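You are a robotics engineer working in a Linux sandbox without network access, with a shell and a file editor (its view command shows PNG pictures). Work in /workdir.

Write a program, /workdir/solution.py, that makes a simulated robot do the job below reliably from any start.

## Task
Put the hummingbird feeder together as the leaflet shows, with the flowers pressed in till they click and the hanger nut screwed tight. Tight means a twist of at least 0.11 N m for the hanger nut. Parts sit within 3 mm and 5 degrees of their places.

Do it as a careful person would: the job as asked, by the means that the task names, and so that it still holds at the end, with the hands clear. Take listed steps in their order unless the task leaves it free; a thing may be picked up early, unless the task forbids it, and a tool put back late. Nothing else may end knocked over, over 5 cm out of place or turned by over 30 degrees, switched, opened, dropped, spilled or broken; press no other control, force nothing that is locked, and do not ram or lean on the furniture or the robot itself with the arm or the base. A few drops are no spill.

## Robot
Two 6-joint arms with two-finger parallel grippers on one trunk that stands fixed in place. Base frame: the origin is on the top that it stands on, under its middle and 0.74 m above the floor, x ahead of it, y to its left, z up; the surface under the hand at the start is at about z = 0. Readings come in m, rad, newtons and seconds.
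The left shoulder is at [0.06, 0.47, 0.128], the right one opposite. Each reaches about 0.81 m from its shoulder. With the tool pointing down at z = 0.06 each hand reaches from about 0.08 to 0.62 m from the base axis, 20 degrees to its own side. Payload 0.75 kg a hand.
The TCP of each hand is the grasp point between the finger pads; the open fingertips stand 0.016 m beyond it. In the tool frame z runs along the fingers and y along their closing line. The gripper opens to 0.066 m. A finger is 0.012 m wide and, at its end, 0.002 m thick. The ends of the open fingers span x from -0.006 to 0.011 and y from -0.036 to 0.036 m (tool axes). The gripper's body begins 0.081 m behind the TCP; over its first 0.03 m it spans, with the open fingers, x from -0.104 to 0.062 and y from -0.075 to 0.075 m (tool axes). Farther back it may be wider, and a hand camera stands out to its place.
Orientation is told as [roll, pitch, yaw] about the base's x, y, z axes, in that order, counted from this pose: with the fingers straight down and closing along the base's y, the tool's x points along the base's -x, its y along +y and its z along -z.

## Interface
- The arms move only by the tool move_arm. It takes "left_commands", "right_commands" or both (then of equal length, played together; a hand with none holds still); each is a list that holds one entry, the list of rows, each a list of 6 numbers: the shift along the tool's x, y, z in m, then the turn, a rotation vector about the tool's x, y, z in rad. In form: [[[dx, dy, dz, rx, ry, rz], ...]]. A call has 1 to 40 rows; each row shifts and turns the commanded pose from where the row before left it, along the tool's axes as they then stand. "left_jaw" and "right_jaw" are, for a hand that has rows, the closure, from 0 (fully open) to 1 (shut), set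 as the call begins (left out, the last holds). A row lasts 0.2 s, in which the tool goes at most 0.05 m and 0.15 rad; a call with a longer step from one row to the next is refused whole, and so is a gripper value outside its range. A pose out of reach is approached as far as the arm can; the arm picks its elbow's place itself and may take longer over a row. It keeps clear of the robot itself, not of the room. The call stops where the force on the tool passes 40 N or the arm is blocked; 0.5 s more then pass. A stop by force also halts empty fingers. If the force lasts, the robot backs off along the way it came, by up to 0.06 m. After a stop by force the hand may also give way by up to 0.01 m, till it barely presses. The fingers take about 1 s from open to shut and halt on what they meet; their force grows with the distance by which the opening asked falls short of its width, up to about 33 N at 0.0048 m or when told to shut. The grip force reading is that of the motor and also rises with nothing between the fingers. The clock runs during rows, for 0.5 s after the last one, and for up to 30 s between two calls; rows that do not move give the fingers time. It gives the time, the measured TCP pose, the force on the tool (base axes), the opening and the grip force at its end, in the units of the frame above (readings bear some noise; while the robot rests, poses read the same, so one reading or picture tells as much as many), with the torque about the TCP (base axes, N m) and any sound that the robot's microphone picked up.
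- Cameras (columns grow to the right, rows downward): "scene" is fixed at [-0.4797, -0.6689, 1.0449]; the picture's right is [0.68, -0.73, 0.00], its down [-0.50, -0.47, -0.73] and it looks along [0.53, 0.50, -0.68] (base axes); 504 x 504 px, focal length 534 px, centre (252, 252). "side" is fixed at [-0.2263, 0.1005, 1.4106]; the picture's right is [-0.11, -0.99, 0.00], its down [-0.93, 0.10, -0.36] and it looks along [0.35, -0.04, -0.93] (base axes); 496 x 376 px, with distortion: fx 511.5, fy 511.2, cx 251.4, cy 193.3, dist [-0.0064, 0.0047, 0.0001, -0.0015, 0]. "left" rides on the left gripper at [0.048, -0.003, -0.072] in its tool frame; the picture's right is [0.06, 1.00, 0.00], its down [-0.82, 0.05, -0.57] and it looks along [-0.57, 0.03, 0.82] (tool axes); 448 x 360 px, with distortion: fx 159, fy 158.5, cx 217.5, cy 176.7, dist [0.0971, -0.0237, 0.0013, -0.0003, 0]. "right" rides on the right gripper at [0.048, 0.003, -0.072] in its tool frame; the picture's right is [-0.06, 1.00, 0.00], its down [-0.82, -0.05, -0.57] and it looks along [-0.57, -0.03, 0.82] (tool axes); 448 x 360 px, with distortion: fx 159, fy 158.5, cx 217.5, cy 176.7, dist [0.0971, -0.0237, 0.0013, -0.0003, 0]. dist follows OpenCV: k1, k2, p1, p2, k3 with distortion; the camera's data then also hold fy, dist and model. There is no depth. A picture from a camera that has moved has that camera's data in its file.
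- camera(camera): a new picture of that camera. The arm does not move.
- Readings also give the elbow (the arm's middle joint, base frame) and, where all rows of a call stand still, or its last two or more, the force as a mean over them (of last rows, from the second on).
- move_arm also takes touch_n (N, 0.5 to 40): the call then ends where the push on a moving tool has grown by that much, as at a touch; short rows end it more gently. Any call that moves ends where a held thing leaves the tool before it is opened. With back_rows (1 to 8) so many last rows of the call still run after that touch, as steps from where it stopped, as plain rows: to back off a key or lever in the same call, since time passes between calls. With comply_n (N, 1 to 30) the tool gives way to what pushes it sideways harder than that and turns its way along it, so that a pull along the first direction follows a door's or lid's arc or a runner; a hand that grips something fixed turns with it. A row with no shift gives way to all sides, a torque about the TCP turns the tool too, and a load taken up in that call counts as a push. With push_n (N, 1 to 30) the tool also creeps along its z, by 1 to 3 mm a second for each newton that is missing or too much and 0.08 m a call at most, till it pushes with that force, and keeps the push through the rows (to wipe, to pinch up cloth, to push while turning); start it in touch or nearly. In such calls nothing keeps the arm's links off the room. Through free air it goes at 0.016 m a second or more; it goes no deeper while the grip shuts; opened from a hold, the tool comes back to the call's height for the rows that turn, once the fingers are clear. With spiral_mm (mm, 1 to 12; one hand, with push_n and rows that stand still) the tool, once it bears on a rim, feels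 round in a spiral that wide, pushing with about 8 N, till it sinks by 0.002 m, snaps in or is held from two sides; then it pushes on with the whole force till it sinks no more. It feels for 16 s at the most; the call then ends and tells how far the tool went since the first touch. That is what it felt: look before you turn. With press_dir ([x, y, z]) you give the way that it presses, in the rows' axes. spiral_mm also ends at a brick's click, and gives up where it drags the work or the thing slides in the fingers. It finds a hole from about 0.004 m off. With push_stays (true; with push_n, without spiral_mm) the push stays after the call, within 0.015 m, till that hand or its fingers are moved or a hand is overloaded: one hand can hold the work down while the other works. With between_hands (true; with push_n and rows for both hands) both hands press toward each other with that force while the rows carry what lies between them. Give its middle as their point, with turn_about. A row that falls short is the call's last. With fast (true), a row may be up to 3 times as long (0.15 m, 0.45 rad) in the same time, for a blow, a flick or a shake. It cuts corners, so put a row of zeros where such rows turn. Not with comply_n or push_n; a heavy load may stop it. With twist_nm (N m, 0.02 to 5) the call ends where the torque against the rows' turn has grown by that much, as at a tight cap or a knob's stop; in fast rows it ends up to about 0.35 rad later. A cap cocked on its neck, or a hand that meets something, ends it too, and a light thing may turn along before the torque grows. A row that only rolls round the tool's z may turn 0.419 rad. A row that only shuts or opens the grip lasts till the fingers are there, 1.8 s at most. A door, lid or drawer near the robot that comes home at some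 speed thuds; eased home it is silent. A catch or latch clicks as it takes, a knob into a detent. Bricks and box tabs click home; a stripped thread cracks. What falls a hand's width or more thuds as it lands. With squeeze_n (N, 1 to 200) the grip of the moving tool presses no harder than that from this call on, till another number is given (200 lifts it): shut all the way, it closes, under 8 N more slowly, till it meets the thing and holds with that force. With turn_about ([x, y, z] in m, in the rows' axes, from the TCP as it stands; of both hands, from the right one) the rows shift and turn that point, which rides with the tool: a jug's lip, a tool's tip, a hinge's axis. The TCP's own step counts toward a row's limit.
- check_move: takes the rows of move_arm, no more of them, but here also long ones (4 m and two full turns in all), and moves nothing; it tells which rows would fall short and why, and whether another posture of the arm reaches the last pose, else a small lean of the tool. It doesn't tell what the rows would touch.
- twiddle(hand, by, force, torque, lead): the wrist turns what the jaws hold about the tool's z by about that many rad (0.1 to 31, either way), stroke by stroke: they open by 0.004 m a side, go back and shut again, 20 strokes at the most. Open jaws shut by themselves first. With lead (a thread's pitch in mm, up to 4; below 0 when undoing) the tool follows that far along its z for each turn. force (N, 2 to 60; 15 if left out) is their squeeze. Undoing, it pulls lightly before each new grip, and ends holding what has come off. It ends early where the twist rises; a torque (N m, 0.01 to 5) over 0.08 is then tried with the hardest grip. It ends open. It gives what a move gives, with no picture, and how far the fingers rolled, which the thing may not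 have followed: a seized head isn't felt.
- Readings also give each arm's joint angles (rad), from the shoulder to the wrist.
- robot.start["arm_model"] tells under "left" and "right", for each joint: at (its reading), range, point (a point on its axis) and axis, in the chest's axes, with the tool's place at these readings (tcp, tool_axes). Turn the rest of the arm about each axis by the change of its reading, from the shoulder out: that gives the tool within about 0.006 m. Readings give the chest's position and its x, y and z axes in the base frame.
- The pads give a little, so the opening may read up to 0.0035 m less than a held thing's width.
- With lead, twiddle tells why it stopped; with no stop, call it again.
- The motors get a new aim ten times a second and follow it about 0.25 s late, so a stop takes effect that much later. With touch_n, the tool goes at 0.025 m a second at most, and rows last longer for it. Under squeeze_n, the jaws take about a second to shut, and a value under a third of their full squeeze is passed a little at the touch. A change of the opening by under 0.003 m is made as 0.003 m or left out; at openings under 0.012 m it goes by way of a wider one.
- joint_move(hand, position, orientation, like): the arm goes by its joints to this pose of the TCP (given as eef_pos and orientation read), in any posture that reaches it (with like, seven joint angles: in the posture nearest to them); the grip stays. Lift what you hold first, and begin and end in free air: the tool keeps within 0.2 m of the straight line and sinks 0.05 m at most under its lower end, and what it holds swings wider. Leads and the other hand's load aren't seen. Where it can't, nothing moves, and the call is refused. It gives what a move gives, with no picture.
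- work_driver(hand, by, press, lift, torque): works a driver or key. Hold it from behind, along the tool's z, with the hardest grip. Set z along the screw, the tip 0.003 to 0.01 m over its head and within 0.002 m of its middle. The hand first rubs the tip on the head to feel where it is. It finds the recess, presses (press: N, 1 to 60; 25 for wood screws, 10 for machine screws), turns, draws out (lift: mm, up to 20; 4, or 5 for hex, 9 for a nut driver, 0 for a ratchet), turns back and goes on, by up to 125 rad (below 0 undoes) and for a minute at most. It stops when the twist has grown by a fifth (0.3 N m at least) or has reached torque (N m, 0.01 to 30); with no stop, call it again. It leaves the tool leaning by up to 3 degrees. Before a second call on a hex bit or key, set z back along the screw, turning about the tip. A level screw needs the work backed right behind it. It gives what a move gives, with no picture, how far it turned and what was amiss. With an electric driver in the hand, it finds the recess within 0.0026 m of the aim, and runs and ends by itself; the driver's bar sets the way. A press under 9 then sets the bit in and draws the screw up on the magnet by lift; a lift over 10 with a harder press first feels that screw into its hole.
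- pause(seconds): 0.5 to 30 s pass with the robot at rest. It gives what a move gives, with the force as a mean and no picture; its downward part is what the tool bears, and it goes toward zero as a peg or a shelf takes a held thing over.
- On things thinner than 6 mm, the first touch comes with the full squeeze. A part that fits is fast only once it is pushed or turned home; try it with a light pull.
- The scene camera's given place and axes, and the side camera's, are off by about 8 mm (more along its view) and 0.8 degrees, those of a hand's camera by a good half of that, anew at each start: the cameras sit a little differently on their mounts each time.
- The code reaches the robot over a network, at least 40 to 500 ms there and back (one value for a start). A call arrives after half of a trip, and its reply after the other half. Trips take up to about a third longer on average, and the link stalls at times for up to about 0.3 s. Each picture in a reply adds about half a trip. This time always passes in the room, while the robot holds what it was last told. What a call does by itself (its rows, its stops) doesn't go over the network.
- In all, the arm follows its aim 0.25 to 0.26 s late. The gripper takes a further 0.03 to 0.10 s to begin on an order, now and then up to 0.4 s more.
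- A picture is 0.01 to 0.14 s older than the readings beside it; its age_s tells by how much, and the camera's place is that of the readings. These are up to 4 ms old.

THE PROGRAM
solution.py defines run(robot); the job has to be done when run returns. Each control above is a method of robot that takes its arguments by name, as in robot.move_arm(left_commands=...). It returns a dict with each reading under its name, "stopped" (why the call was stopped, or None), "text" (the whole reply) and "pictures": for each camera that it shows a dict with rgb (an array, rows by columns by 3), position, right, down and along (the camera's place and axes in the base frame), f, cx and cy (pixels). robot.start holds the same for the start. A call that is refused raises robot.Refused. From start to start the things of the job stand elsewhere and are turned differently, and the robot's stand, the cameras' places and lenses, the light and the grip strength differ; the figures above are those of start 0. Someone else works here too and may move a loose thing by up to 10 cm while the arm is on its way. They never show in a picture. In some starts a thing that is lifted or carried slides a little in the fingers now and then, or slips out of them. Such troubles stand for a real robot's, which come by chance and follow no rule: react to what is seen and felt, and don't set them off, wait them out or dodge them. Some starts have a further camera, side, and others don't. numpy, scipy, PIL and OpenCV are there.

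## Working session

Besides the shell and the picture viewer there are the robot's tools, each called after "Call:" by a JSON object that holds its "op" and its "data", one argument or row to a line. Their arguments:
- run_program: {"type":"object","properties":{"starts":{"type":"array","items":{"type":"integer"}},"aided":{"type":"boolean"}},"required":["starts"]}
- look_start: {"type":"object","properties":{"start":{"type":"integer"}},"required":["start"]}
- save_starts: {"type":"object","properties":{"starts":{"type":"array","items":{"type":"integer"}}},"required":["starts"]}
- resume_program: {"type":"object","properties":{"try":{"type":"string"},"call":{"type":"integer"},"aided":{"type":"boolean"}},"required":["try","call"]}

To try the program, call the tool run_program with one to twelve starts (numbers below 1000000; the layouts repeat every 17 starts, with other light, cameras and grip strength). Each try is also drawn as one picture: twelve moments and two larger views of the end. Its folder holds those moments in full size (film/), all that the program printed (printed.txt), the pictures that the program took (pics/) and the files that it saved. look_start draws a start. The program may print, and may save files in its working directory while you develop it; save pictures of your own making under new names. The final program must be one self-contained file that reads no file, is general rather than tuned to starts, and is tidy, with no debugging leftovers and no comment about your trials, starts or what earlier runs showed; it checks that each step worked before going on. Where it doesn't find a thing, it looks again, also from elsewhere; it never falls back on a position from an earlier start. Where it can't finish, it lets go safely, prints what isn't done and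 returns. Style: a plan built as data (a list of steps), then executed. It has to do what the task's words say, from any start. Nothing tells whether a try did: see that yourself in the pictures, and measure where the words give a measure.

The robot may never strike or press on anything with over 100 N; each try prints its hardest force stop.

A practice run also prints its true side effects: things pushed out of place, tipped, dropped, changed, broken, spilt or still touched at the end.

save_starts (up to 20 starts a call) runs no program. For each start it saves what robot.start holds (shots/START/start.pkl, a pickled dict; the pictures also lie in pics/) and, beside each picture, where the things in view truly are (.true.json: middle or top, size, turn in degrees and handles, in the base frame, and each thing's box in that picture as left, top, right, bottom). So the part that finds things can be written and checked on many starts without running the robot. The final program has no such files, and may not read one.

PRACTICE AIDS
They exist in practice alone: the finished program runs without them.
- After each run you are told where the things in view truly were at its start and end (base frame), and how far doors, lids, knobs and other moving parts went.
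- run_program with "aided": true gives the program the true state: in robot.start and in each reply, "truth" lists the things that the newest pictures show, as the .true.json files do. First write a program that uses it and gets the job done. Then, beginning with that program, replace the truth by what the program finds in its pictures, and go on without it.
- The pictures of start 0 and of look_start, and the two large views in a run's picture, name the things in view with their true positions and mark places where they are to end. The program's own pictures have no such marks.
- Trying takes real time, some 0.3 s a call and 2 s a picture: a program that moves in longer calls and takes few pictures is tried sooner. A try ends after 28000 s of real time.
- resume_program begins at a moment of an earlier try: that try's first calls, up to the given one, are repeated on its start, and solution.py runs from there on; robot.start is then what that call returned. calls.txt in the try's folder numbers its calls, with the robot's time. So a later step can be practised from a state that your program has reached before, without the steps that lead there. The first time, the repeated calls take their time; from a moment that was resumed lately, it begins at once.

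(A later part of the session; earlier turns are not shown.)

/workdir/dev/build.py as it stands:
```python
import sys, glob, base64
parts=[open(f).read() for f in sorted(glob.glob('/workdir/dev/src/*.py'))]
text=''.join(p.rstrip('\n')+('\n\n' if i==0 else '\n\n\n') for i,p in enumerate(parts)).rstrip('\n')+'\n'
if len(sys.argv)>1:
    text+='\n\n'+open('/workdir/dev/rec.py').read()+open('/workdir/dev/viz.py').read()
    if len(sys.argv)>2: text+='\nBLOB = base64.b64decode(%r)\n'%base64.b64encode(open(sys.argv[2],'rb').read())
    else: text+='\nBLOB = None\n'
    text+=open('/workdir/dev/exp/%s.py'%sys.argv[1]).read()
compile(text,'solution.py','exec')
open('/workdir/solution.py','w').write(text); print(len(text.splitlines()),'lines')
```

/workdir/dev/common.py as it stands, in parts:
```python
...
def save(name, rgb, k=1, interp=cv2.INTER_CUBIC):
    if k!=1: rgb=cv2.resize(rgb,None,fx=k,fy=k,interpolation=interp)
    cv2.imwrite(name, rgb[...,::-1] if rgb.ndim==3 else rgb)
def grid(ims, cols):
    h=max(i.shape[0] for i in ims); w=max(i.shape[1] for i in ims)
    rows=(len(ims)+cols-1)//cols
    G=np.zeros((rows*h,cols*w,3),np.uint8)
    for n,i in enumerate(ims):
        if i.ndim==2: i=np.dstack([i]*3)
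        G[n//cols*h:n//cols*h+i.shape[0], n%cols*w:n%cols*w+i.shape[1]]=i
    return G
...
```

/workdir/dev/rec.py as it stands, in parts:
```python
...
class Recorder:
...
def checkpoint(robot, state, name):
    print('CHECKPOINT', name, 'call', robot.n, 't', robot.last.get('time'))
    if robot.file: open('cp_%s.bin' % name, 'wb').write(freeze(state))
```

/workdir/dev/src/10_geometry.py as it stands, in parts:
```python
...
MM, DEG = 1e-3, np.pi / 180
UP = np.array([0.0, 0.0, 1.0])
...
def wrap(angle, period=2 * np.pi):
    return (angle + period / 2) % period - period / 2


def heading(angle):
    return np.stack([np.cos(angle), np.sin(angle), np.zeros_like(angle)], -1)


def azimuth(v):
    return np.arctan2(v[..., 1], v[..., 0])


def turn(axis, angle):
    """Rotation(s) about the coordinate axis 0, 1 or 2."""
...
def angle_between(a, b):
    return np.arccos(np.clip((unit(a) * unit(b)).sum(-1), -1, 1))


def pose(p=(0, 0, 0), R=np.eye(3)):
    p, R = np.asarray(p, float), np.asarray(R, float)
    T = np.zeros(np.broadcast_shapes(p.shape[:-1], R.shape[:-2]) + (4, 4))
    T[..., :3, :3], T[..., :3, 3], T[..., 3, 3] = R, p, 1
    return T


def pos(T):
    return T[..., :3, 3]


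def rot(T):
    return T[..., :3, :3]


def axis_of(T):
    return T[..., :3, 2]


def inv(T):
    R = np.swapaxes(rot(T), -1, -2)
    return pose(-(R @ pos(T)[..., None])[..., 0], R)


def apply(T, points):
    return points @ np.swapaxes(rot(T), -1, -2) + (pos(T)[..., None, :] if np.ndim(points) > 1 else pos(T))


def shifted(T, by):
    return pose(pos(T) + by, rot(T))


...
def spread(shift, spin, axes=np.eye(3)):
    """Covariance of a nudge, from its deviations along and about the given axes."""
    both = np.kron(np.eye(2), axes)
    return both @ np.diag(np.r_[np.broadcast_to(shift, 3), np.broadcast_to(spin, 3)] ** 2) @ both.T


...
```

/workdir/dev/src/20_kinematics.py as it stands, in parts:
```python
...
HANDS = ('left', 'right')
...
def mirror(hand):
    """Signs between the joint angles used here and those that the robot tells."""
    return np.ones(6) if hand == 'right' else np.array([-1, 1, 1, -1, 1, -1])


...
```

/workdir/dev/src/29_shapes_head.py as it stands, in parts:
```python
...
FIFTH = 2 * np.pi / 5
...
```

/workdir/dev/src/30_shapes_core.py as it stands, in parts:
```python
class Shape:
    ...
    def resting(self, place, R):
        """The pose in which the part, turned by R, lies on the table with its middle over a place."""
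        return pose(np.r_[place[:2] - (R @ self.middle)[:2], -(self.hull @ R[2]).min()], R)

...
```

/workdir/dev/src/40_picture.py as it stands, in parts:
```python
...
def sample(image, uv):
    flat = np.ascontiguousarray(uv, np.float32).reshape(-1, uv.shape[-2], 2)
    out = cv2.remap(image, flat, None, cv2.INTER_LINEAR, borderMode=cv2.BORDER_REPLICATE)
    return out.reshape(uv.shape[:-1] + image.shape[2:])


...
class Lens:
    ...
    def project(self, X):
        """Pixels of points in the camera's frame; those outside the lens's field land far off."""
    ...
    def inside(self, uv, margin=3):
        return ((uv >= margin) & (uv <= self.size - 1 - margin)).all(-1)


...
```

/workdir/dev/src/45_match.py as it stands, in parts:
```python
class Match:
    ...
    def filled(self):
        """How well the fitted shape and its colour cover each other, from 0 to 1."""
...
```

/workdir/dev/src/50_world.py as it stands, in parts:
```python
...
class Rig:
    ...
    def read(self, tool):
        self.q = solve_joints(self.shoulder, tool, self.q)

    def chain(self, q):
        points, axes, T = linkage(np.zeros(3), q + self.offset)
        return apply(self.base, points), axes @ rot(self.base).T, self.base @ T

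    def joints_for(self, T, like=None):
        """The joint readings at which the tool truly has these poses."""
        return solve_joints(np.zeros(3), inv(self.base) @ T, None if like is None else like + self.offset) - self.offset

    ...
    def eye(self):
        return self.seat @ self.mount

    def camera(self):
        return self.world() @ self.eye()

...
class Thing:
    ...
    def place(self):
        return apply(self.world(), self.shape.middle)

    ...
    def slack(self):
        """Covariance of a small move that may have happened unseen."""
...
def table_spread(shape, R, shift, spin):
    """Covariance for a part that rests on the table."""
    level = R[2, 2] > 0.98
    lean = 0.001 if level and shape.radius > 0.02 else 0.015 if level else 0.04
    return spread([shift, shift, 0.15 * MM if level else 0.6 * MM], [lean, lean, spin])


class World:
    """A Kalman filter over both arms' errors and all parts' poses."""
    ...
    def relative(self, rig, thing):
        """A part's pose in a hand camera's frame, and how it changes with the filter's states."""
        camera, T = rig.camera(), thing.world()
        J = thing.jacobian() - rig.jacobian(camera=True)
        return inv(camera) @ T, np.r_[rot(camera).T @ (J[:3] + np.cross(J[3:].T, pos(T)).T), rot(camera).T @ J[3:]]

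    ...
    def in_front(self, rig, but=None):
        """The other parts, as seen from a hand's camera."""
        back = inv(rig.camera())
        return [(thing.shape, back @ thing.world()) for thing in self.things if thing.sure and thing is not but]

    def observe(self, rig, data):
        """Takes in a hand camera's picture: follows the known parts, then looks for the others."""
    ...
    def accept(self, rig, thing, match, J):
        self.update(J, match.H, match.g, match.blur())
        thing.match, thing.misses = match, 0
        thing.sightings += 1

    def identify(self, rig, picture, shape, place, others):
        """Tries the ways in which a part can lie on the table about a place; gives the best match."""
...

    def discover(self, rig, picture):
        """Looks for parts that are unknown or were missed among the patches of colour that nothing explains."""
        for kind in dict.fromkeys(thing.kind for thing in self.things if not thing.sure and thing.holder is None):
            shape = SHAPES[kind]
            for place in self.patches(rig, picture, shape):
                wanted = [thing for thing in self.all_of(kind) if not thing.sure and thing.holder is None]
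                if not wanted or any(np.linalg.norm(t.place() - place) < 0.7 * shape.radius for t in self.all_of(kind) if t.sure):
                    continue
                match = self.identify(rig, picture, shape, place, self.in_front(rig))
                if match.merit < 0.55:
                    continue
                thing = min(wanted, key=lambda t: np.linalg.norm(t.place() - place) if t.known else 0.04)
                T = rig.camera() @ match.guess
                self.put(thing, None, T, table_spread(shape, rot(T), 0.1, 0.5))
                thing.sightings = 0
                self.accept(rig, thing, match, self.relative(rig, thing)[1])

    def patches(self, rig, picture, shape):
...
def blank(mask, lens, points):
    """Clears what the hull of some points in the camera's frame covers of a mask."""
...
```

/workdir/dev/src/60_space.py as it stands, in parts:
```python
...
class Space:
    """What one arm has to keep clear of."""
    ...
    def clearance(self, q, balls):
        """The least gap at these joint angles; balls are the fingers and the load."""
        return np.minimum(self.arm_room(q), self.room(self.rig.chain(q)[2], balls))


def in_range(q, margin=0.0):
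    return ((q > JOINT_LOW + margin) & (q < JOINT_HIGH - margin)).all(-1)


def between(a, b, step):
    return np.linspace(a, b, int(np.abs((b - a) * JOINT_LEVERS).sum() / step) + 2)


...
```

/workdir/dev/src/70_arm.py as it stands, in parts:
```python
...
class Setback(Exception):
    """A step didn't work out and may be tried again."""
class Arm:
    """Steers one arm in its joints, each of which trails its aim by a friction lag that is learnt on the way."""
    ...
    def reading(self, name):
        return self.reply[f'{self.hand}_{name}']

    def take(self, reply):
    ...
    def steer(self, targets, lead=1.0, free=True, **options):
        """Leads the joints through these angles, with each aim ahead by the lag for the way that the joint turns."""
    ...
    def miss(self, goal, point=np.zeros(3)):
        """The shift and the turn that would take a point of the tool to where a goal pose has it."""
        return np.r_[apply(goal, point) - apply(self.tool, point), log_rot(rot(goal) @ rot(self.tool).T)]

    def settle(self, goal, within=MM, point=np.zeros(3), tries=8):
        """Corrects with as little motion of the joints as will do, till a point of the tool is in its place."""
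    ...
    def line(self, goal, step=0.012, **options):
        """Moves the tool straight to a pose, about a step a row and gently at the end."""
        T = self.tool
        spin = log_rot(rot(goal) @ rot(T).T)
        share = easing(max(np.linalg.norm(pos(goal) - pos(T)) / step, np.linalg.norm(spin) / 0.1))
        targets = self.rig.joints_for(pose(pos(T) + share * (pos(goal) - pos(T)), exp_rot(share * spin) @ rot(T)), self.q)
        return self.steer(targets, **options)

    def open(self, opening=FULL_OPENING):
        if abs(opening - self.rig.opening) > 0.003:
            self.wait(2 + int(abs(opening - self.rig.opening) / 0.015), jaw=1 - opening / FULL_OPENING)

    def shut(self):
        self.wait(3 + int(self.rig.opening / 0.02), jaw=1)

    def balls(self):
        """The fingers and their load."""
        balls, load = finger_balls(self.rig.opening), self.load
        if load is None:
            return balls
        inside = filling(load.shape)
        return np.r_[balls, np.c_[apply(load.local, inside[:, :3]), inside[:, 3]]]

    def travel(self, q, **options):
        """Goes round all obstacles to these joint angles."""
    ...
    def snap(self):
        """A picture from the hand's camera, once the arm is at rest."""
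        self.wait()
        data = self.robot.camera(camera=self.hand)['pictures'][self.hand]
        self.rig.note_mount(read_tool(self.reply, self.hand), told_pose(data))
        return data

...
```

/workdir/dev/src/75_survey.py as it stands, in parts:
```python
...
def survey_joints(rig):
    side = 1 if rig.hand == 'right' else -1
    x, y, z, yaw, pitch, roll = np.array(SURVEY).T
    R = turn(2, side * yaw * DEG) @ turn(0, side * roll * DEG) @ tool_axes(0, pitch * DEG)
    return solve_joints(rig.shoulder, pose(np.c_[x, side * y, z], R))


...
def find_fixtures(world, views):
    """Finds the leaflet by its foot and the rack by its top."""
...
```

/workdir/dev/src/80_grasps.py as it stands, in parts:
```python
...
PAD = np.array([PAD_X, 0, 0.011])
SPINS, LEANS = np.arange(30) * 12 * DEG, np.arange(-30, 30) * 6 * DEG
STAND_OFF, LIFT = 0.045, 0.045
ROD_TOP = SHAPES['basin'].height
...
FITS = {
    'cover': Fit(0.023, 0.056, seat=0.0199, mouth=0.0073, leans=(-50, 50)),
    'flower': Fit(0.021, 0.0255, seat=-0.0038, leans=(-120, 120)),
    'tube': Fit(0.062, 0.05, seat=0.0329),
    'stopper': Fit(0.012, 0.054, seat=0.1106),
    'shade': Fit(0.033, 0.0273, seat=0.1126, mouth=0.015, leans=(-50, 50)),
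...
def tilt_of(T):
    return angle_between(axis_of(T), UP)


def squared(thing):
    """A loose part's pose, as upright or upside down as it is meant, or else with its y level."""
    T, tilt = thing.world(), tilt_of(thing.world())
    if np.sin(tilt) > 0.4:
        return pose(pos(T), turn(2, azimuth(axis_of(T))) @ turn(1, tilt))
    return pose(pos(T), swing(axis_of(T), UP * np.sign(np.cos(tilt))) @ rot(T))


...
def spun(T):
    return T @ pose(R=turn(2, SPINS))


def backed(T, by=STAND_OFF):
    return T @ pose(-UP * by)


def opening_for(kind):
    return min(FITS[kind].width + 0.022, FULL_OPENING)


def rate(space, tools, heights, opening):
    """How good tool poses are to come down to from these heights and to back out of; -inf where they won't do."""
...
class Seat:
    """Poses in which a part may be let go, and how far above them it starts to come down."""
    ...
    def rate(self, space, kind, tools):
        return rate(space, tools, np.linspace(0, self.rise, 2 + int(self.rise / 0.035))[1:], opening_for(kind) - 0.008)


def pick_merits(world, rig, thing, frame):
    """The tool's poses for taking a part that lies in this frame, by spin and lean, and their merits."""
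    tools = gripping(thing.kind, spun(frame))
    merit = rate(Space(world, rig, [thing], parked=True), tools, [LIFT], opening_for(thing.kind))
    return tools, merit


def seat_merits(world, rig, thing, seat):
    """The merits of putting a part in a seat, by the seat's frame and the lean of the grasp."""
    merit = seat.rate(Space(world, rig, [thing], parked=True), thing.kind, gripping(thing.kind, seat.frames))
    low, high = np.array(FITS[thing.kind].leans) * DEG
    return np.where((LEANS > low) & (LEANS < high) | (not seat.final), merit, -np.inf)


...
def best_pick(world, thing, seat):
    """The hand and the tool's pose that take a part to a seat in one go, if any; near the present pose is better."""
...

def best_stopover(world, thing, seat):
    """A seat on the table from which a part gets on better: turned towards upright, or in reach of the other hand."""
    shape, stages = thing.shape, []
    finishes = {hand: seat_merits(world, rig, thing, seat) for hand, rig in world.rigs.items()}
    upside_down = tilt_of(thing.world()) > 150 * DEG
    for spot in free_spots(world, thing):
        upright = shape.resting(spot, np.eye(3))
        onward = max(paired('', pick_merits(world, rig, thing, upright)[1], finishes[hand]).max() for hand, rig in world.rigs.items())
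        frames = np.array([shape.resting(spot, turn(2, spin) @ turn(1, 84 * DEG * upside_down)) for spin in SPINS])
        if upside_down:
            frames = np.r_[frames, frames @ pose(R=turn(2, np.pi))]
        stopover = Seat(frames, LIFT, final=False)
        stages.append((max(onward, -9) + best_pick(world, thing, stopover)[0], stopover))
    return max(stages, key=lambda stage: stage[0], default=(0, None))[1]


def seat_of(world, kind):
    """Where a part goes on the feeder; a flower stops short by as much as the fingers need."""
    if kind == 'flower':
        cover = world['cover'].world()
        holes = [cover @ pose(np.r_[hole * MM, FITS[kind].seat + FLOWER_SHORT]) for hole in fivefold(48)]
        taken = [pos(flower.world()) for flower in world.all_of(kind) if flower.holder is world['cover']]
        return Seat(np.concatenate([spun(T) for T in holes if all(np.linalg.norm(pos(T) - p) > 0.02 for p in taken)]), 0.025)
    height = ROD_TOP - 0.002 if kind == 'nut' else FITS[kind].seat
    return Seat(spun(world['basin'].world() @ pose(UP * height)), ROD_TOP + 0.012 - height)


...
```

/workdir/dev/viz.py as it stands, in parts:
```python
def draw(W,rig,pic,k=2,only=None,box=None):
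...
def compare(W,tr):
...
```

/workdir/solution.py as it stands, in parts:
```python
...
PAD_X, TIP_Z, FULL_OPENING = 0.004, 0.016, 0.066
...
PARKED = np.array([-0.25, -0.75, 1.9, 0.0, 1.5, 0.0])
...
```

```bash
cd /workdir/dev; python3 - <<'EOF'
s=open('src/80_grasps.py').read()
a=s.index("def best_stopover("); b=s.index("def seat_of(")
s=s[:a]+'''def best_stopover(world, thing, seat):
    """The first of the fewest seats on the table by way of which a part gets turned upright and into the right hand."""
    shape, rigs = thing.shape, world.rigs.values()
    ways = [(np.eye(3), np.eye(3))]
    if tilt_of(thing.world()) > 25 * DEG:
        rest = shape.rests[thing.kind == 'flower']
        ways += [(turn(2, spin) @ turn(1, 84 * DEG if shape.five else np.pi / 2), turn(2, spin) @ rest) for spin in SPINS[::5]]
    stops = [(Seat(spun(shape.resting(spot, put)), LIFT, final=False), shape.resting(spot, rest))
             for spot in free_spots(world, thing) for put, rest in ways]
    picks = np.array([[pick_merits(world, rig, thing, frame)[1].max(0) for rig in rigs] for frame in [squared(thing)] + [s[1] for s in stops]])
    puts = np.array([[seat_merits(world, rig, thing, end).max(0) for rig in rigs] for end in [seat] + [s[0] for s in stops]])
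    hop = (picks[:, None] + puts).max((2, 3)) - 8
    onward = hop[1:, 0]
    for _ in range(2):
        onward = np.maximum(onward, (hop[1:, 1:] + onward).max(1, initial=-np.inf))
    total = hop[0, 1:] + onward
    if not np.isfinite(total).any():
        raise Setback(f'no grasp takes the {thing.kind} to its place')
    return stops[total.argmax()][0]


'''+s[b:]
s=s.replace("        rest = shape.rests[thing.kind == 'flower']\n","        rest = turn(1, 60 * DEG if shape.five else np.pi / 2)\n")
open('src/80_grasps.py','w').write(s)

s=open('src/50_world.py').read()
s=s.replace('''    def discover(self, rig, picture):''','''    def adopt(self, rig, thing, match):
        """Takes a match for a part that lies loose, whatever was known of it before."""
        T = rig.camera() @ match.guess
        self.put(thing, None, T, table_spread(thing.shape, rot(T), 0.1, 0.5))
        thing.sightings = 0
        self.accept(rig, thing, match, self.relative(rig, thing)[1])

    def recheck(self, rig, picture, thing):
        """Judges anew from close by how a loose part lies."""
        match = self.identify(rig, picture, thing.shape, thing.place(), self.in_front(rig, thing))
        if match.merit < 0.55:
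            return
        if thing.match is None or (angle_between(axis_of(match.pose), axis_of(thing.match.pose)) > 0.2
                                   and match.merit > thing.match.merit()):
            self.adopt(rig, thing, match)

    def discover(self, rig, picture):''')
s=s.replace('''                thing = min(wanted, key=lambda t: np.linalg.norm(t.place() - place) if t.known else 0.04)
                T = rig.camera() @ match.guess
                self.put(thing, None, T, table_spread(shape, rot(T), 0.1, 0.5))
                thing.sightings = 0
                self.accept(rig, thing, match, self.relative(rig, thing)[1])
''','''                self.adopt(rig, min(wanted, key=lambda t: np.linalg.norm(t.place() - place) if t.known else 0.04), match)
''')
s=s.replace("match.merit > thing.match.merit()","match.merit > thing.match.support * thing.match.filled()")
s=s.replace("{thing.kind for","{thing.kind for")
open('src/50_world.py','w').write(s)

open('src/85_job.py','w').write('''# ---------------------------------------------------------------- handling the parts

PECKS = [np.zeros(3)] * 2 + [r * MM * heading(k * 2 * np.pi / n) for r, n in ((1.6, 5), (3.2, 9)) for k in range(n)]


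class Job:
    """The two arms at work on the feeder."""

    def __init__(self, robot):
        self.robot, self.world = robot, World(robot.start)
        self.arms = {hand: Arm(robot, self.world, hand) for hand in HANDS}

    def other(self, arm):
        return next(a for a in self.arms.values() if a is not arm)

    def park(self, arm):
        if np.abs(arm.q - PARKED * mirror(arm.hand)).max() > 0.1:
            arm.travel(PARKED * mirror(arm.hand))

    def look_round(self):
        """Finds the parts, the leaflet and the rack, and learns the arms' errors on the way."""
        world, shots, views = self.world, [], []
        for arm in self.arms.values():
            world.observe(arm.rig, self.robot.start['pictures'][arm.hand])
            arm.line(shifted(arm.tool, np.array([-0.03, 0, max(0.28 - pos(arm.tool)[2], 0.01)])), 0.03)
        for arm in self.arms.values():
            self.park(arm)
        for arm in self.arms.values():
            for q in survey_joints(arm.rig):
                arm.steer(between(arm.q, q, 0.06))
                shots.append((arm.rig, arm.snap()))
                world.observe(*shots[-1])
            arm.steer(between(arm.q, PARKED * mirror(arm.hand), 0.06))
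        for rig, data in shots:
            picture = world.observe(rig, data)
            views.append((rig.camera(), picture))
        for arm in self.arms.values():
            arm.take(arm.reply)
        find_fixtures(world, views)

    def search(self, thing):
        """Looks from one place after another till a part is found."""
        near = thing.place() if thing.known else np.zeros(3)
        views = [(arm, q) for arm in self.arms.values() if not arm.load for q in survey_joints(arm.rig)]
        for arm, q in sorted(views, key=lambda view: np.linalg.norm(pos(view[0].rig.chain(view[1])[2]) - near)):
            if thing.sure:
                return
            if Space(self.world, arm.rig, parked=True).clearance(q, arm.balls()) > 0.015:
                if not self.other(arm).load:
                    self.park(self.other(arm))
                arm.travel(q)
                arm.look()
        if not thing.sure:
            raise Setback(f"the {thing.kind} isn't to be seen")

    def approach(self, thing, seat):
        """Brings a hand before a part and looks at it; gives the arm, its grasp and the seat that it can serve."""
        target, seen_by = seat, None
        for _ in range(6):
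            if not thing.sure:
                self.search(thing)
                target, seen_by = seat, None
            _, hand, T = best_pick(self.world, thing, seat)
            if hand:
                target = seat
            else:
                _, hand, T = best_pick(self.world, thing, target)
                if not hand:
                    target = best_stopover(self.world, thing, seat)
                    _, hand, T = best_pick(self.world, thing, target)
            arm = self.arms[hand]
            off = arm.miss(backed(T))
            if arm is seen_by and np.linalg.norm(off[:3]) < 0.02 and np.linalg.norm(off[3:]) < 0.25:
                return arm, T, target
            self.park(self.other(arm))
            arm.travel(arm.rig.joints_for(backed(T)), jaw=1 - opening_for(thing.kind) / FULL_OPENING)
            self.world.recheck(arm.rig, arm.look(), thing)
            seen_by, thing.misses = arm, int(thing.match is None)
        raise Setback(f"the {thing.kind} can't be got at")

    def pick(self, thing, seat):
        """Takes a part off the table; gives the arm and the seat to go to."""
        arm, T, target = self.approach(thing, seat)
        arm.open(opening_for(thing.kind))
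        arm.line(backed(T, 0.015))
        arm.settle(backed(T, 0.015), 2 * MM, PAD)
        arm.line(T, 0.006)
        arm.settle(T, 1.2 * MM, PAD, tries=4)
        arm.shut()
        if not self.fills(arm, thing):
            self.let_go(arm, thing)
            raise Setback(f"the {thing.kind} wasn't gripped")
        local = inv(arm.tool) @ thing.world()
        local = shifted(local, -apply(local, UP * FITS[thing.kind].grip) * [0, 1, 0])
        self.world.put(thing, arm.rig, arm.tool @ local, thing.slack() + spread(1.5 * MM, 0.03))
        arm.line(shifted(arm.tool, UP * LIFT), 0.01)
        self.check_hold(arm, thing)
        return arm, target

    def fills(self, arm, thing):
        return -0.006 < arm.rig.opening - FITS[thing.kind].width < 0.003

    def check_hold(self, arm, thing):
        """Sees how a part sits in the fingers."""
        arm.look()
        if not self.fills(arm, thing):
            raise Setback(f'the {thing.kind} slipped out of the fingers')

    def let_go(self, arm, thing):
        arm.open(opening_for(thing.kind) - 0.008)
        arm.line(backed(arm.tool), 0.012)

    def seated_tool(self, arm, thing, seat):
        """The best pose of the tool that puts the part, as it is held, in a seat."""
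        tools = seat.frames @ inv(thing.local)
        merit = seat.rate(Space(self.world, arm.rig, [thing]), thing.kind, tools)
        if thing.kind == 'cover' and seat.final:
            merit[np.arange(len(merit)) % 6 > 0] -= 1.5
        if not np.isfinite(merit).any():
            raise Setback(f"the {thing.kind} can't be put in its place as it is held")
        return merit.argmax()

    def sight(self, arm, thing, above, target):
        """Looks at a part past the one in the hand, from as near a pose of the tool as will do."""
        rig = arm.rig
        hidden = 1 - np.uint8(arm.picture.blocked)
        blank(hidden, rig.lens, apply(inv(rig.eye()) @ thing.local, thing.shape.hull))
        shifts = np.array([far * heading(spin) + UP * up for far in (0.03, 0.06, 0.1, 0.15, 0.2, 0.25)
                           for spin in SPINS[::2] for up in (-0.08, -0.04, 0.01, 0.06)])
        tools = shifted(above, shifts)
        uv = rig.lens.project(apply(inv(tools @ rig.eye()) @ target.world(), target.shape.hull[target.shape.hull[:, 2] < 0.03][::3]))
        share = (rig.lens.inside(uv, 12) * sample(hidden, uv)).mean(1)
        q = rig.joints_for(tools)
        merit = np.minimum(share, 0.8) - 2 * np.linalg.norm(shifts, axis=1)
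        merit[~in_range(q, 0.05) | (Space(self.world, rig).clearance(q, arm.balls()) < 0.02)] = -np.inf
        if np.isfinite(merit).any():
            arm.travel(q[merit.argmax()])
        self.check_hold(arm, thing)

    def carry(self, arm, thing, seat):
        """Brings a part over its seat, after a look at the feeder; gives the part's pose in the seat."""
        world = self.world
        for look in range(2):
            seat = seat_of(world, thing.kind) if seat.final else seat
            k = self.seated_tool(arm, thing, seat)
            above = shifted(seat.frames[k], UP * seat.rise) @ inv(thing.local)
            if look or not seat.final:
                break
            self.sight(arm, thing, above, world['basin'])
        arm.travel(arm.rig.joints_for(above))
        self.check_hold(arm, thing)
        return (seat_of(world, thing.kind) if seat.final else seat).frames[k]

    def enter(self, arm, thing, frame, rim, mouth, depth):
        """Feels a part's end into or over what takes it: from just over the rim it has to go down freely by a depth."""
        point = apply(thing.local, UP * mouth)
        over = shifted(frame, axis_of(frame) * (rim - apply(frame, UP * mouth)[2]))
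        for peck in PECKS:
            T = shifted(over, peck) @ inv(thing.local)
            arm.line(shifted(T, UP * 0.003), 0.006)
            arm.settle(shifted(T, UP * 0.003), 0.6 * MM, point)
            arm.line(shifted(T, -UP * depth), 0.003, free=False)
            if apply(arm.tool, point)[2] < rim - 0.5 * depth:
                return
        raise Setback(f"the {thing.kind} doesn't go in")

    def lower(self, arm, thing, frame, extra=0.002):
        """Sets a part down in its seat."""
        T = frame @ inv(thing.local)
        if pos(arm.tool)[2] > pos(T)[2] + 0.012:
            arm.line(shifted(T, UP * 0.01), 0.008)
            arm.settle(shifted(T, UP * 0.01), MM, PAD, tries=4)
        arm.line(shifted(T, -UP * extra), 0.003, free=False)

    def bring(self, thing):
        """Brings a part over its seat on the feeder, if need be by way of the table; gives the arm and the seat's frame."""
        for _ in range(5):
            arm, seat = self.pick(thing, seat_of(self.world, thing.kind))
            frame = self.carry(arm, thing, seat)
            if seat.final:
                return arm, frame
            self.lower(arm, thing, frame, 0.001)
            T = thing.world()
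            self.world.put(thing, None, thing.shape.resting(thing.place(), rot(frame)), table_spread(thing.shape, rot(frame), 0.003, 0.1))
            self.let_go(arm, thing)
            self.world.recheck(arm.rig, arm.look(), thing)
        raise Setback(f"the {thing.kind} doesn't get to the feeder")

    def stack(self, kind):
        """Slides a part down the rod."""
        world, thing = self.world, self.world[kind]
        arm, frame = self.bring(thing)
        if kind != 'tube':
            self.enter(arm, thing, frame, ROD_TOP, FITS[kind].mouth, 0.008)
        self.lower(arm, thing, frame)
        world.put(thing, world['basin'], pose(pos(frame), rot(thing.world())), spread([MM, MM, 3 * MM], [0.02, 0.02, 0.05]))
        self.let_go(arm, thing)
        arm.look()
''')
EOF
cat > exp/dbg.py <<'EOF'
def mm(v): return np.round(np.asarray(v) * 1e3, 1)
def tell(t):
    T = t.local
    return '%s@%s p%s tilt %.1f az %.0f spin %.1f sup %s' % (t.kind, getattr(t.holder, 'kind', getattr(t.holder, 'hand', 'table')), mm(pos(T)), tilt_of(t.world()) / DEG, azimuth(axis_of(t.world())) / DEG,
        wrap(azimuth(T[:3, 0]), FIFTH) / DEG, t.match and '%.2f/%.2f' % (t.match.support, t.match.view))
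def wrap_method(cls, name, after):
    f = getattr(cls, name)
    def g(s, *a, **k):
        r = f(s, *a, **k); after(s, r, *a, **k); return r
    setattr(cls, name, g)
def after_look(a, pic):
    R = a.robot
    if R.file: cv2.imwrite('v%04d_%s.jpg' % (R.n, a.hand), draw(a.world, a.rig, pic)[..., ::-1])
    print('#%d look %s' % (R.n, a.hand), 'w%.1f' % (a.rig.opening * 1e3), ' '.join('%s%.2f' % (t.kind[:2], t.match.support) for t in a.world.things if t.match), 'MISS', [t.kind for t in a.world.things if t.misses or not t.known], tell(a.load) if a.load else '')
wrap_method(Arm, 'look', after_look)
wrap_method(Arm, 'settle', lambda a, r, goal, within=MM, point=np.zeros(3), tries=8: print('#%d   settle' % a.robot.n, r, mm(a.miss(goal, point))))
wrap_method(Arm, 'line', lambda a, r, goal, *x, **k: print('#%d   line' % a.robot.n, r, mm(a.miss(goal, PAD)), 'F', a.reading('force')))
wrap_method(Job, 'approach', lambda j, r, t, seat: print('APPROACH', tell(t), r[0].hand, 'pitch %.0f' % (np.arctan2(r[1][2, 0], -r[1][2, 2]) / DEG), 'final', r[2].final, 'q', r[0].q.round(2)))
EOF
sed -i "s|    text+=open('/workdir/dev/exp/%s.py'%sys.argv\[1\]).read()|    text+=open('/workdir/dev/exp/dbg.py').read()+open('/workdir/dev/exp/%s.py'%sys.argv[1]).read()|" build.py
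cat > exp/e2.py <<'EOF'
def run(robot):
    robot = Recorder(robot); J = Job(robot); W = J.world
    J.look_round(); print(compare(W, robot.truth)); checkpoint(robot, J, 'survey')
    J.stack('cover'); print(tell(W['cover'])); print(compare(W, robot.truth)); checkpoint(robot, J, 'cover')
EOF
python3 build.py e2
```

```text
1784 lines
```

Call:
{"op": "run_program", "data": {
  "starts": [0,6],
  "aided": true
}}

```text
start 0: the program crashed; ended at 162 s after 86 calls; force stops 2, the hardest at 46 N; side effects: feeder cover is still touched; picture: runs/007_start0/film.png
truly, at the start (base frame, m): feeder basin middle [0.361, 0.019, 0.097], turned -89.0 degrees; feeder cover middle [0.384, 0.259, 0.014], turned -126.0 degrees; nectar tube middle [0.229, 0.282, 0.043], turned -33.0 degrees; tube stopper middle [0.214, 0.419, 0.009], turned 100.0 degrees; rain shade middle [0.513, -0.276, 0.021], turned 132.0 degrees; ant moat middle [0.167, -0.239, 0.011], turned 109.0 degrees; feeding flower middle [0.18, -0.147, 0.013], turned 135.0 degrees; feeding flower middle [0.17, -0.326, 0.013], turned -78.0 degrees; feeding flower middle [0.365, -0.368, 0.013], turned -115.0 degrees; feeding flower middle [0.504, -0.061, 0.013], turned -59.0 degrees; feeding flower middle [0.322, -0.294, 0.013], turned -163.0 degrees; hanger nut middle [0.278, -0.418, 0.014], turned -64.0 degrees; flower rack middle [0.26, -0.185, 0.011], turned -90.0 degrees; leaflet middle [0.628, 0.24, 0.133], turned -93.0 degrees
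truly, at the end (base frame, m): feeder basin middle [0.366, 0.011, 0.102], turned -89.0 degrees; feeder cover middle [0.37, 0.006, 0.189], turned -141.0 degrees; nectar tube middle [0.229, 0.282, 0.043], turned -33.0 degrees; tube stopper middle [0.214, 0.419, 0.009], turned 100.0 degrees; rain shade middle [0.513, -0.276, 0.021], turned 132.0 degrees; ant moat middle [0.167, -0.239, 0.011], turned 109.0 degrees; feeding flower middle [0.18, -0.147, 0.013], turned 135.0 degrees; feeding flower middle [0.17, -0.326, 0.013], turned -78.0 degrees; feeding flower middle [0.365, -0.368, 0.013], turned -115.0 degrees; feeding flower middle [0.504, -0.061, 0.013], turned -59.0 degrees; feeding flower middle [0.322, -0.294, 0.013], turned -163.0 degrees; hanger nut middle [0.278, -0.418, 0.014], turned -64.0 degrees; flower rack middle [0.26, -0.185, 0.011], turned -90.0 degrees; leaflet middle [0.628, 0.24, 0.133], turned -93.0 degrees
 True [ 0.5 -0.6  0.   3.1  4.2  1.7] F [-3.5, 1.0, 1.7]
#62   settle True [ 0.5 -0.6  0.   3.1  4.2  1.7]
#64   line True [  1.4  -0.    3.4  -4.5 -18.6  -2.4] F [-0.6, 0.8, -3.9]
#66 look left w56.6 co0.86 MISS [] cover@left p[-11.5   0.3  28.2] tilt 0.9 az -14 spin 30.5 sup 0.86/0.74
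#70 look left w56.6 ba0.89 co0.74 sh1.00 MISS [] cover@left p[-11.4   0.2  28.2] tilt 0.5 az -98 spin 30.5 sup 0.74/0.72
#74 look left w56.6 co0.82 sh0.98 mo0.77 MISS [] cover@left p[-11.4   0.1  28.2] tilt 0.1 az 173 spin 30.5 sup 0.82/0.75
#75   line True [-0.9 -0.7  0.9 -0.4  2.5 -6.7] F [5.1, -5.8, 0.8]
#83   settle False [ 1.2 -0.4  1.3 -1.7 -3.3  0.7]
#84   line True [-0.7 -0.1 -2.7  2.3 -0.2 -2.3] F [-0.7, -0.1, 0.8]
   #85 t=160.9 move_arm stopped in row 13 (left hand): the force on the tool passed its limit at 43 N (the readings are from after the stop); the commanded pose is now the measured one ['stops so far: 1, the hardest at 43 N', 'stopped in row 13 (left hand): the force on the tool passed its limit at 43 N (the readings are from after the stop); the commanded pose is now the measured one']
#85   line False [  -5.6   11.3 -142.9  140.4   47.9  -27.1] F [-1.1, 2.1, 2.1]
   #86 t=162.3 move_arm stopped in row 3 (left hand): the force on the tool passed its limit at 46 N (the readings are from after the stop); the commanded pose is now the measured one ['stops so far: 2, the hardest at 46 N', 'stopped in row 3 (left hand): the force on the tool passed its limit at 46 N (the readings are from after the stop); the commanded pose is now the measured one']
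Traceback (most recent call last):
  File "solution.py", line 1784, in run
    J.stack('cover'); print(tell(W['cover'])); print(compare(W, robot.truth)); checkpoint(robot, J, 'cover')
    ~~~~~~~^^^^^^^^^
  File "solution.py", line 1693, in stack
    self.lower(arm, thing, frame)
    ~~~~~~~~~~^^^^^^^^^^^^^^^^^^^
  File "solution.py", line 1670, in lower
    arm.settle(shifted(T, UP * 0.01), MM, PAD, tries=4)
    ~~~~~~~~~~^^^^^^^^^^^^^^^^^^^^^^^^^^^^^^^^^^^^^^^^^
  File "solution.py", line 1771, in g
    r = f(s, *a, **k); after(s, r, *a, **k); return r
  File "solution.py", line 1200, in settle
    raise Setback(f'the {self.hand} hand met something')
<run_path>.Setback: the left hand met something

start 6: the program crashed; ended at 178 s after 83 calls; force stops 2, the hardest at 47 N; side effects: feeder cover is still touched; picture: runs/007_start6/film.png
truly, at the start (base frame, m): feeder basin middle [0.251, -0.03, 0.097], turned -87.0 degrees; feeder cover middle [0.215, 0.181, 0.014], turned -88.0 degrees; nectar tube middle [0.045, 0.14, 0.043], turned 150.0 degrees; tube stopper middle [0.129, 0.339, 0.009], turned -43.0 degrees; rain shade middle [0.439, -0.259, 0.021], turned -99.0 degrees; ant moat middle [0.407, -0.395, 0.011], turned 24.0 degrees; feeding flower middle [0.119, -0.065, 0.013], turned -6.0 degrees; feeding flower middle [0.301, -0.405, 0.013], turned -70.0 degrees; feeding flower middle [0.066, -0.206, 0.013], turned 16.0 degrees; feeding flower middle [0.071, -0.318, 0.013], turned -64.0 degrees; feeding flower middle [0.308, -0.48, 0.013], turned 123.0 degrees; hanger nut middle [0.001, -0.305, 0.014], turned -3.0 degrees; leaflet middle [0.496, 0.145, 0.133], turned -91.0 degrees; flower rack middle [0.16, -0.235, 0.011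], turned -90.0 degrees
truly, at the end (base frame, m): feeder basin middle [0.253, -0.039, 0.103], turned -86.0 degrees; feeder cover middle [0.255, -0.045, 0.189], turned -67.0 degrees; nectar tube middle [0.045, 0.14, 0.043], turned 150.0 degrees; tube stopper middle [0.129, 0.339, 0.009], turned -43.0 degrees; rain shade middle [0.439, -0.259, 0.021], turned -99.0 degrees; ant moat middle [0.407, -0.395, 0.011], turned 24.0 degrees; feeding flower middle [0.119, -0.065, 0.013], turned -6.0 degrees; feeding flower middle [0.301, -0.405, 0.013], turned -70.0 degrees; feeding flower middle [0.066, -0.206, 0.013], turned 16.0 degrees; feeding flower middle [0.071, -0.318, 0.013], turned -64.0 degrees; feeding flower middle [0.308, -0.48, 0.013], turned 123.0 degrees; hanger nut middle [0.001, -0.305, 0.014], turned -3.0 degrees; flower rack middle [0.16, -0.235, 0.011], turned -90.0 degrees; leaflet middle [0.496, 0.145, 0.133], turned -91.0 degrees
  3.   2. ] F [0.6, -0.1, 2.5]
#61   settle True [-0.3  0.6  1.1  2.7  3.   2. ]
#63   line True [ -0.4  -0.5   2.3 -10.3  -5.5  -1.9] F [0.3, -0.5, -2.9]
#65 look left w56.8 ba0.70 co0.82 tu0.72 MISS [] cover@left p[-10.5   0.8  27.5] tilt 0.6 az -65 spin 20.3 sup 0.82/0.82
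#68 look left w56.8 ba0.88 co0.76 st0.92 fl0.88 MISS [] cover@left p[-10.5   0.9  27.4] tilt 0.5 az -118 spin 20.4 sup 0.76/0.80
#72 look left w56.8 co0.81 sh1.00 tu0.79 fl0.83 MISS [] cover@left p[-10.5   0.9  27.6] tilt 0.3 az -45 spin 20.4 sup 0.81/0.79
#73   line True [ 0.   0.3  2.4 -8.  -1.8 -1.4] F [1.7, -1.0, 1.9]
#80   settle True [-0.4  0.2 -0.4 -1.4 -3.9 -1.3]
#81   line True [-0.3  0.6 -2.   1.2  3.7  0.4] F [0.6, -0.2, 1.1]
   #82 t=176.8 move_arm stopped in row 12 (left hand): the force on the tool passed its limit at 42 N (the readings are from after the stop); the commanded pose is now the measured one ['stops so far: 1, the hardest at 42 N', 'stopped in row 12 (left hand): the force on the tool passed its limit at 42 N (the readings are from after the stop); the commanded pose is now the measured one']
#82   line False [  -1.5   14.6 -144.   145.6   27.8  -17.7] F [0.1, 2.1, 0.7]
   #83 t=178.3 move_arm stopped in row 3 (left hand): the force on the tool passed its limit at 47 N (the readings are from after the stop); the commanded pose is now the measured one ['stops so far: 2, the hardest at 47 N', 'stopped in row 3 (left hand): the force on the tool passed its limit at 47 N (the readings are from after the stop); the commanded pose is now the measured one']
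Traceback (most recent call last):
  File "solution.py", line 1784, in run
    J.stack('cover'); print(tell(W['cover'])); print(compare(W, robot.truth)); checkpoint(robot, J, 'cover')
    ~~~~~~~^^^^^^^^^
  File "solution.py", line 1693, in stack
    self.lower(arm, thing, frame)
    ~~~~~~~~~~^^^^^^^^^^^^^^^^^^^
  File "solution.py", line 1670, in lower
    arm.settle(shifted(T, UP * 0.01), MM, PAD, tries=4)
    ~~~~~~~~~~^^^^^^^^^^^^^^^^^^^^^^^^^^^^^^^^^^^^^^^^^
  File "solution.py", line 1771, in g
    r = f(s, *a, **k); after(s, r, *a, **k); return r
  File "solution.py", line 1200, in settle
    raise Setback(f'the {self.hand} hand met something')
<run_path>.Setback: the left hand met something
```

```bash
cd /workdir/runs/007_start0; ls . film | tr '\n' ' '; head -c 2500 printed.txt; cd /workdir/dev; python3 -c "
from common import *
ims=[cv2.imread(f)[...,::-1] for f in sorted(glob.glob('/workdir/runs/007_start0/v*.jpg'))[-4:]]
save('g1.png',grid(ims,2))"
```

```text
.: calls.txt cp_survey.bin film film.png log.pkl pics printed.txt solution.py v0059_left.jpg v0066_left.jpg v0070_left.jpg v0074_left.jpg  film: 00_0s.png 01_11s.png 02_28s.png 03_40s.png 04_53s.png 05_70s.png 06_89s.png 07_103s.png 08_123s.png 09_138s.png 10_153s.png 11_162s.png #1   line True [ 0.4 -0.4 -5.6  7.8 12.3  5.1] F [-0.1, 0.6, -2.5]
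#2   line True [  0.7  -0.5  -6.3 -10.5   4.5  -2.7] F [0.6, 0.1, -2.8]
basin [1.8 1.1 0.1] tilt 0/0 n26; cover [ 3.   0.8 -0.6] tilt 0/0 n14; shade [ 1.7  0.3 -1. ] tilt 0/0 n12; stopper [ 2.5  1.6 -0.5] tilt 0/0 n8; moat [ 1.4  1.4 -0.1] tilt 0/0 n10; tube [ 1.5  0.8 -0.2] tilt 0/0 n13; nut [1.5 0.8 0.2] tilt 90/90 n5; flower [ 1.9  1.1 -0.8] tilt 1/0 n11; flower [ 1.9  1.  -0.8] tilt 1/0 n7; flower [ 2.   0.7 -0.8] tilt 0/0 n3; flower [ 1.2  1.  -0.7] tilt 0/0 n8; flower [ 1.9  1.7 -0.8] tilt 1/0 n7
CHECKPOINT survey call 56 t 112.8
#59 look left w66.0 co0.97 MISS [] 
APPROACH cover@table p[386.9 260.   -0.1] tilt 0.0 az -173 spin -35.6 sup 0.97/0.88 left pitch 42 final True q [-0.16  0.12  2.24 -0.94  0.86 -1.1 ]
#60   line True [-2.   1.1  0.4 -2.3  8.1  3.3] F [-3.0, 2.2, 1.0]
#61   settle True [-1.7  0.3  0.5  1.2 -1.3 -5.8]
#62   line True [ 0.5 -0.6  0.   3.1  4.2  1.7] F [-3.5, 1.0, 1.7]
#62   settle True [ 0.5 -0.6  0.   3.1  4.2  1.7]
#64   line True [  1.4  -0.    3.4  -4.5 -18.6  -2.4] F [-0.6, 0.8, -3.9]
#66 look left w56.6 co0.86 MISS [] cover@left p[-11.5   0.3  28.2] tilt 0.9 az -14 spin 30.5 sup 0.86/0.74
#70 look left w56.6 ba0.89 co0.74 sh1.00 MISS [] cover@left p[-11.4   0.2  28.2] tilt 0.5 az -98 spin 30.5 sup 0.74/0.72
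#74 look left w56.6 co0.82 sh0.98 mo0.77 MISS [] cover@left p[-11.4   0.1  28.2] tilt 0.1 az 173 spin 30.5 sup 0.82/0.75
#75   line True [-0.9 -0.7  0.9 -0.4  2.5 -6.7] F [5.1, -5.8, 0.8]
#83   settle False [ 1.2 -0.4  1.3 -1.7 -3.3  0.7]
#84   line True [-0.7 -0.1 -2.7  2.3 -0.2 -2.3] F [-0.7, -0.1, 0.8]
   #85 t=160.9 move_arm stopped in row 13 (left hand): the force on the tool passed its limit at 43 N (the readings are from after the stop); the commanded pose is now the measured one ['stops so far: 1, the hardest at 43 N', 'stopped in row 13 (left hand): the force on the tool passed its limit at 43 N (the readings are from after the stop); the commanded pose is now the measured one']
#85   line False [  -5.6   11.3 -142.9  140.4   47.9  -27.1] F [-1.1, 2.1, 2.1]
   #86 t=162.3 move_arm stopped in row 3 (left hand): the force on the tool passed its limit at 46 N (the readings are from after the stop); the commanded pose is now the measured one ['stops so far: 2, the hardest at 46 N', 'stopped in row 3 (left hand): the force on the tool passed its limit at 46 N (the readings are from after the stop); the commanded pose is now the measured one']
Trace
```

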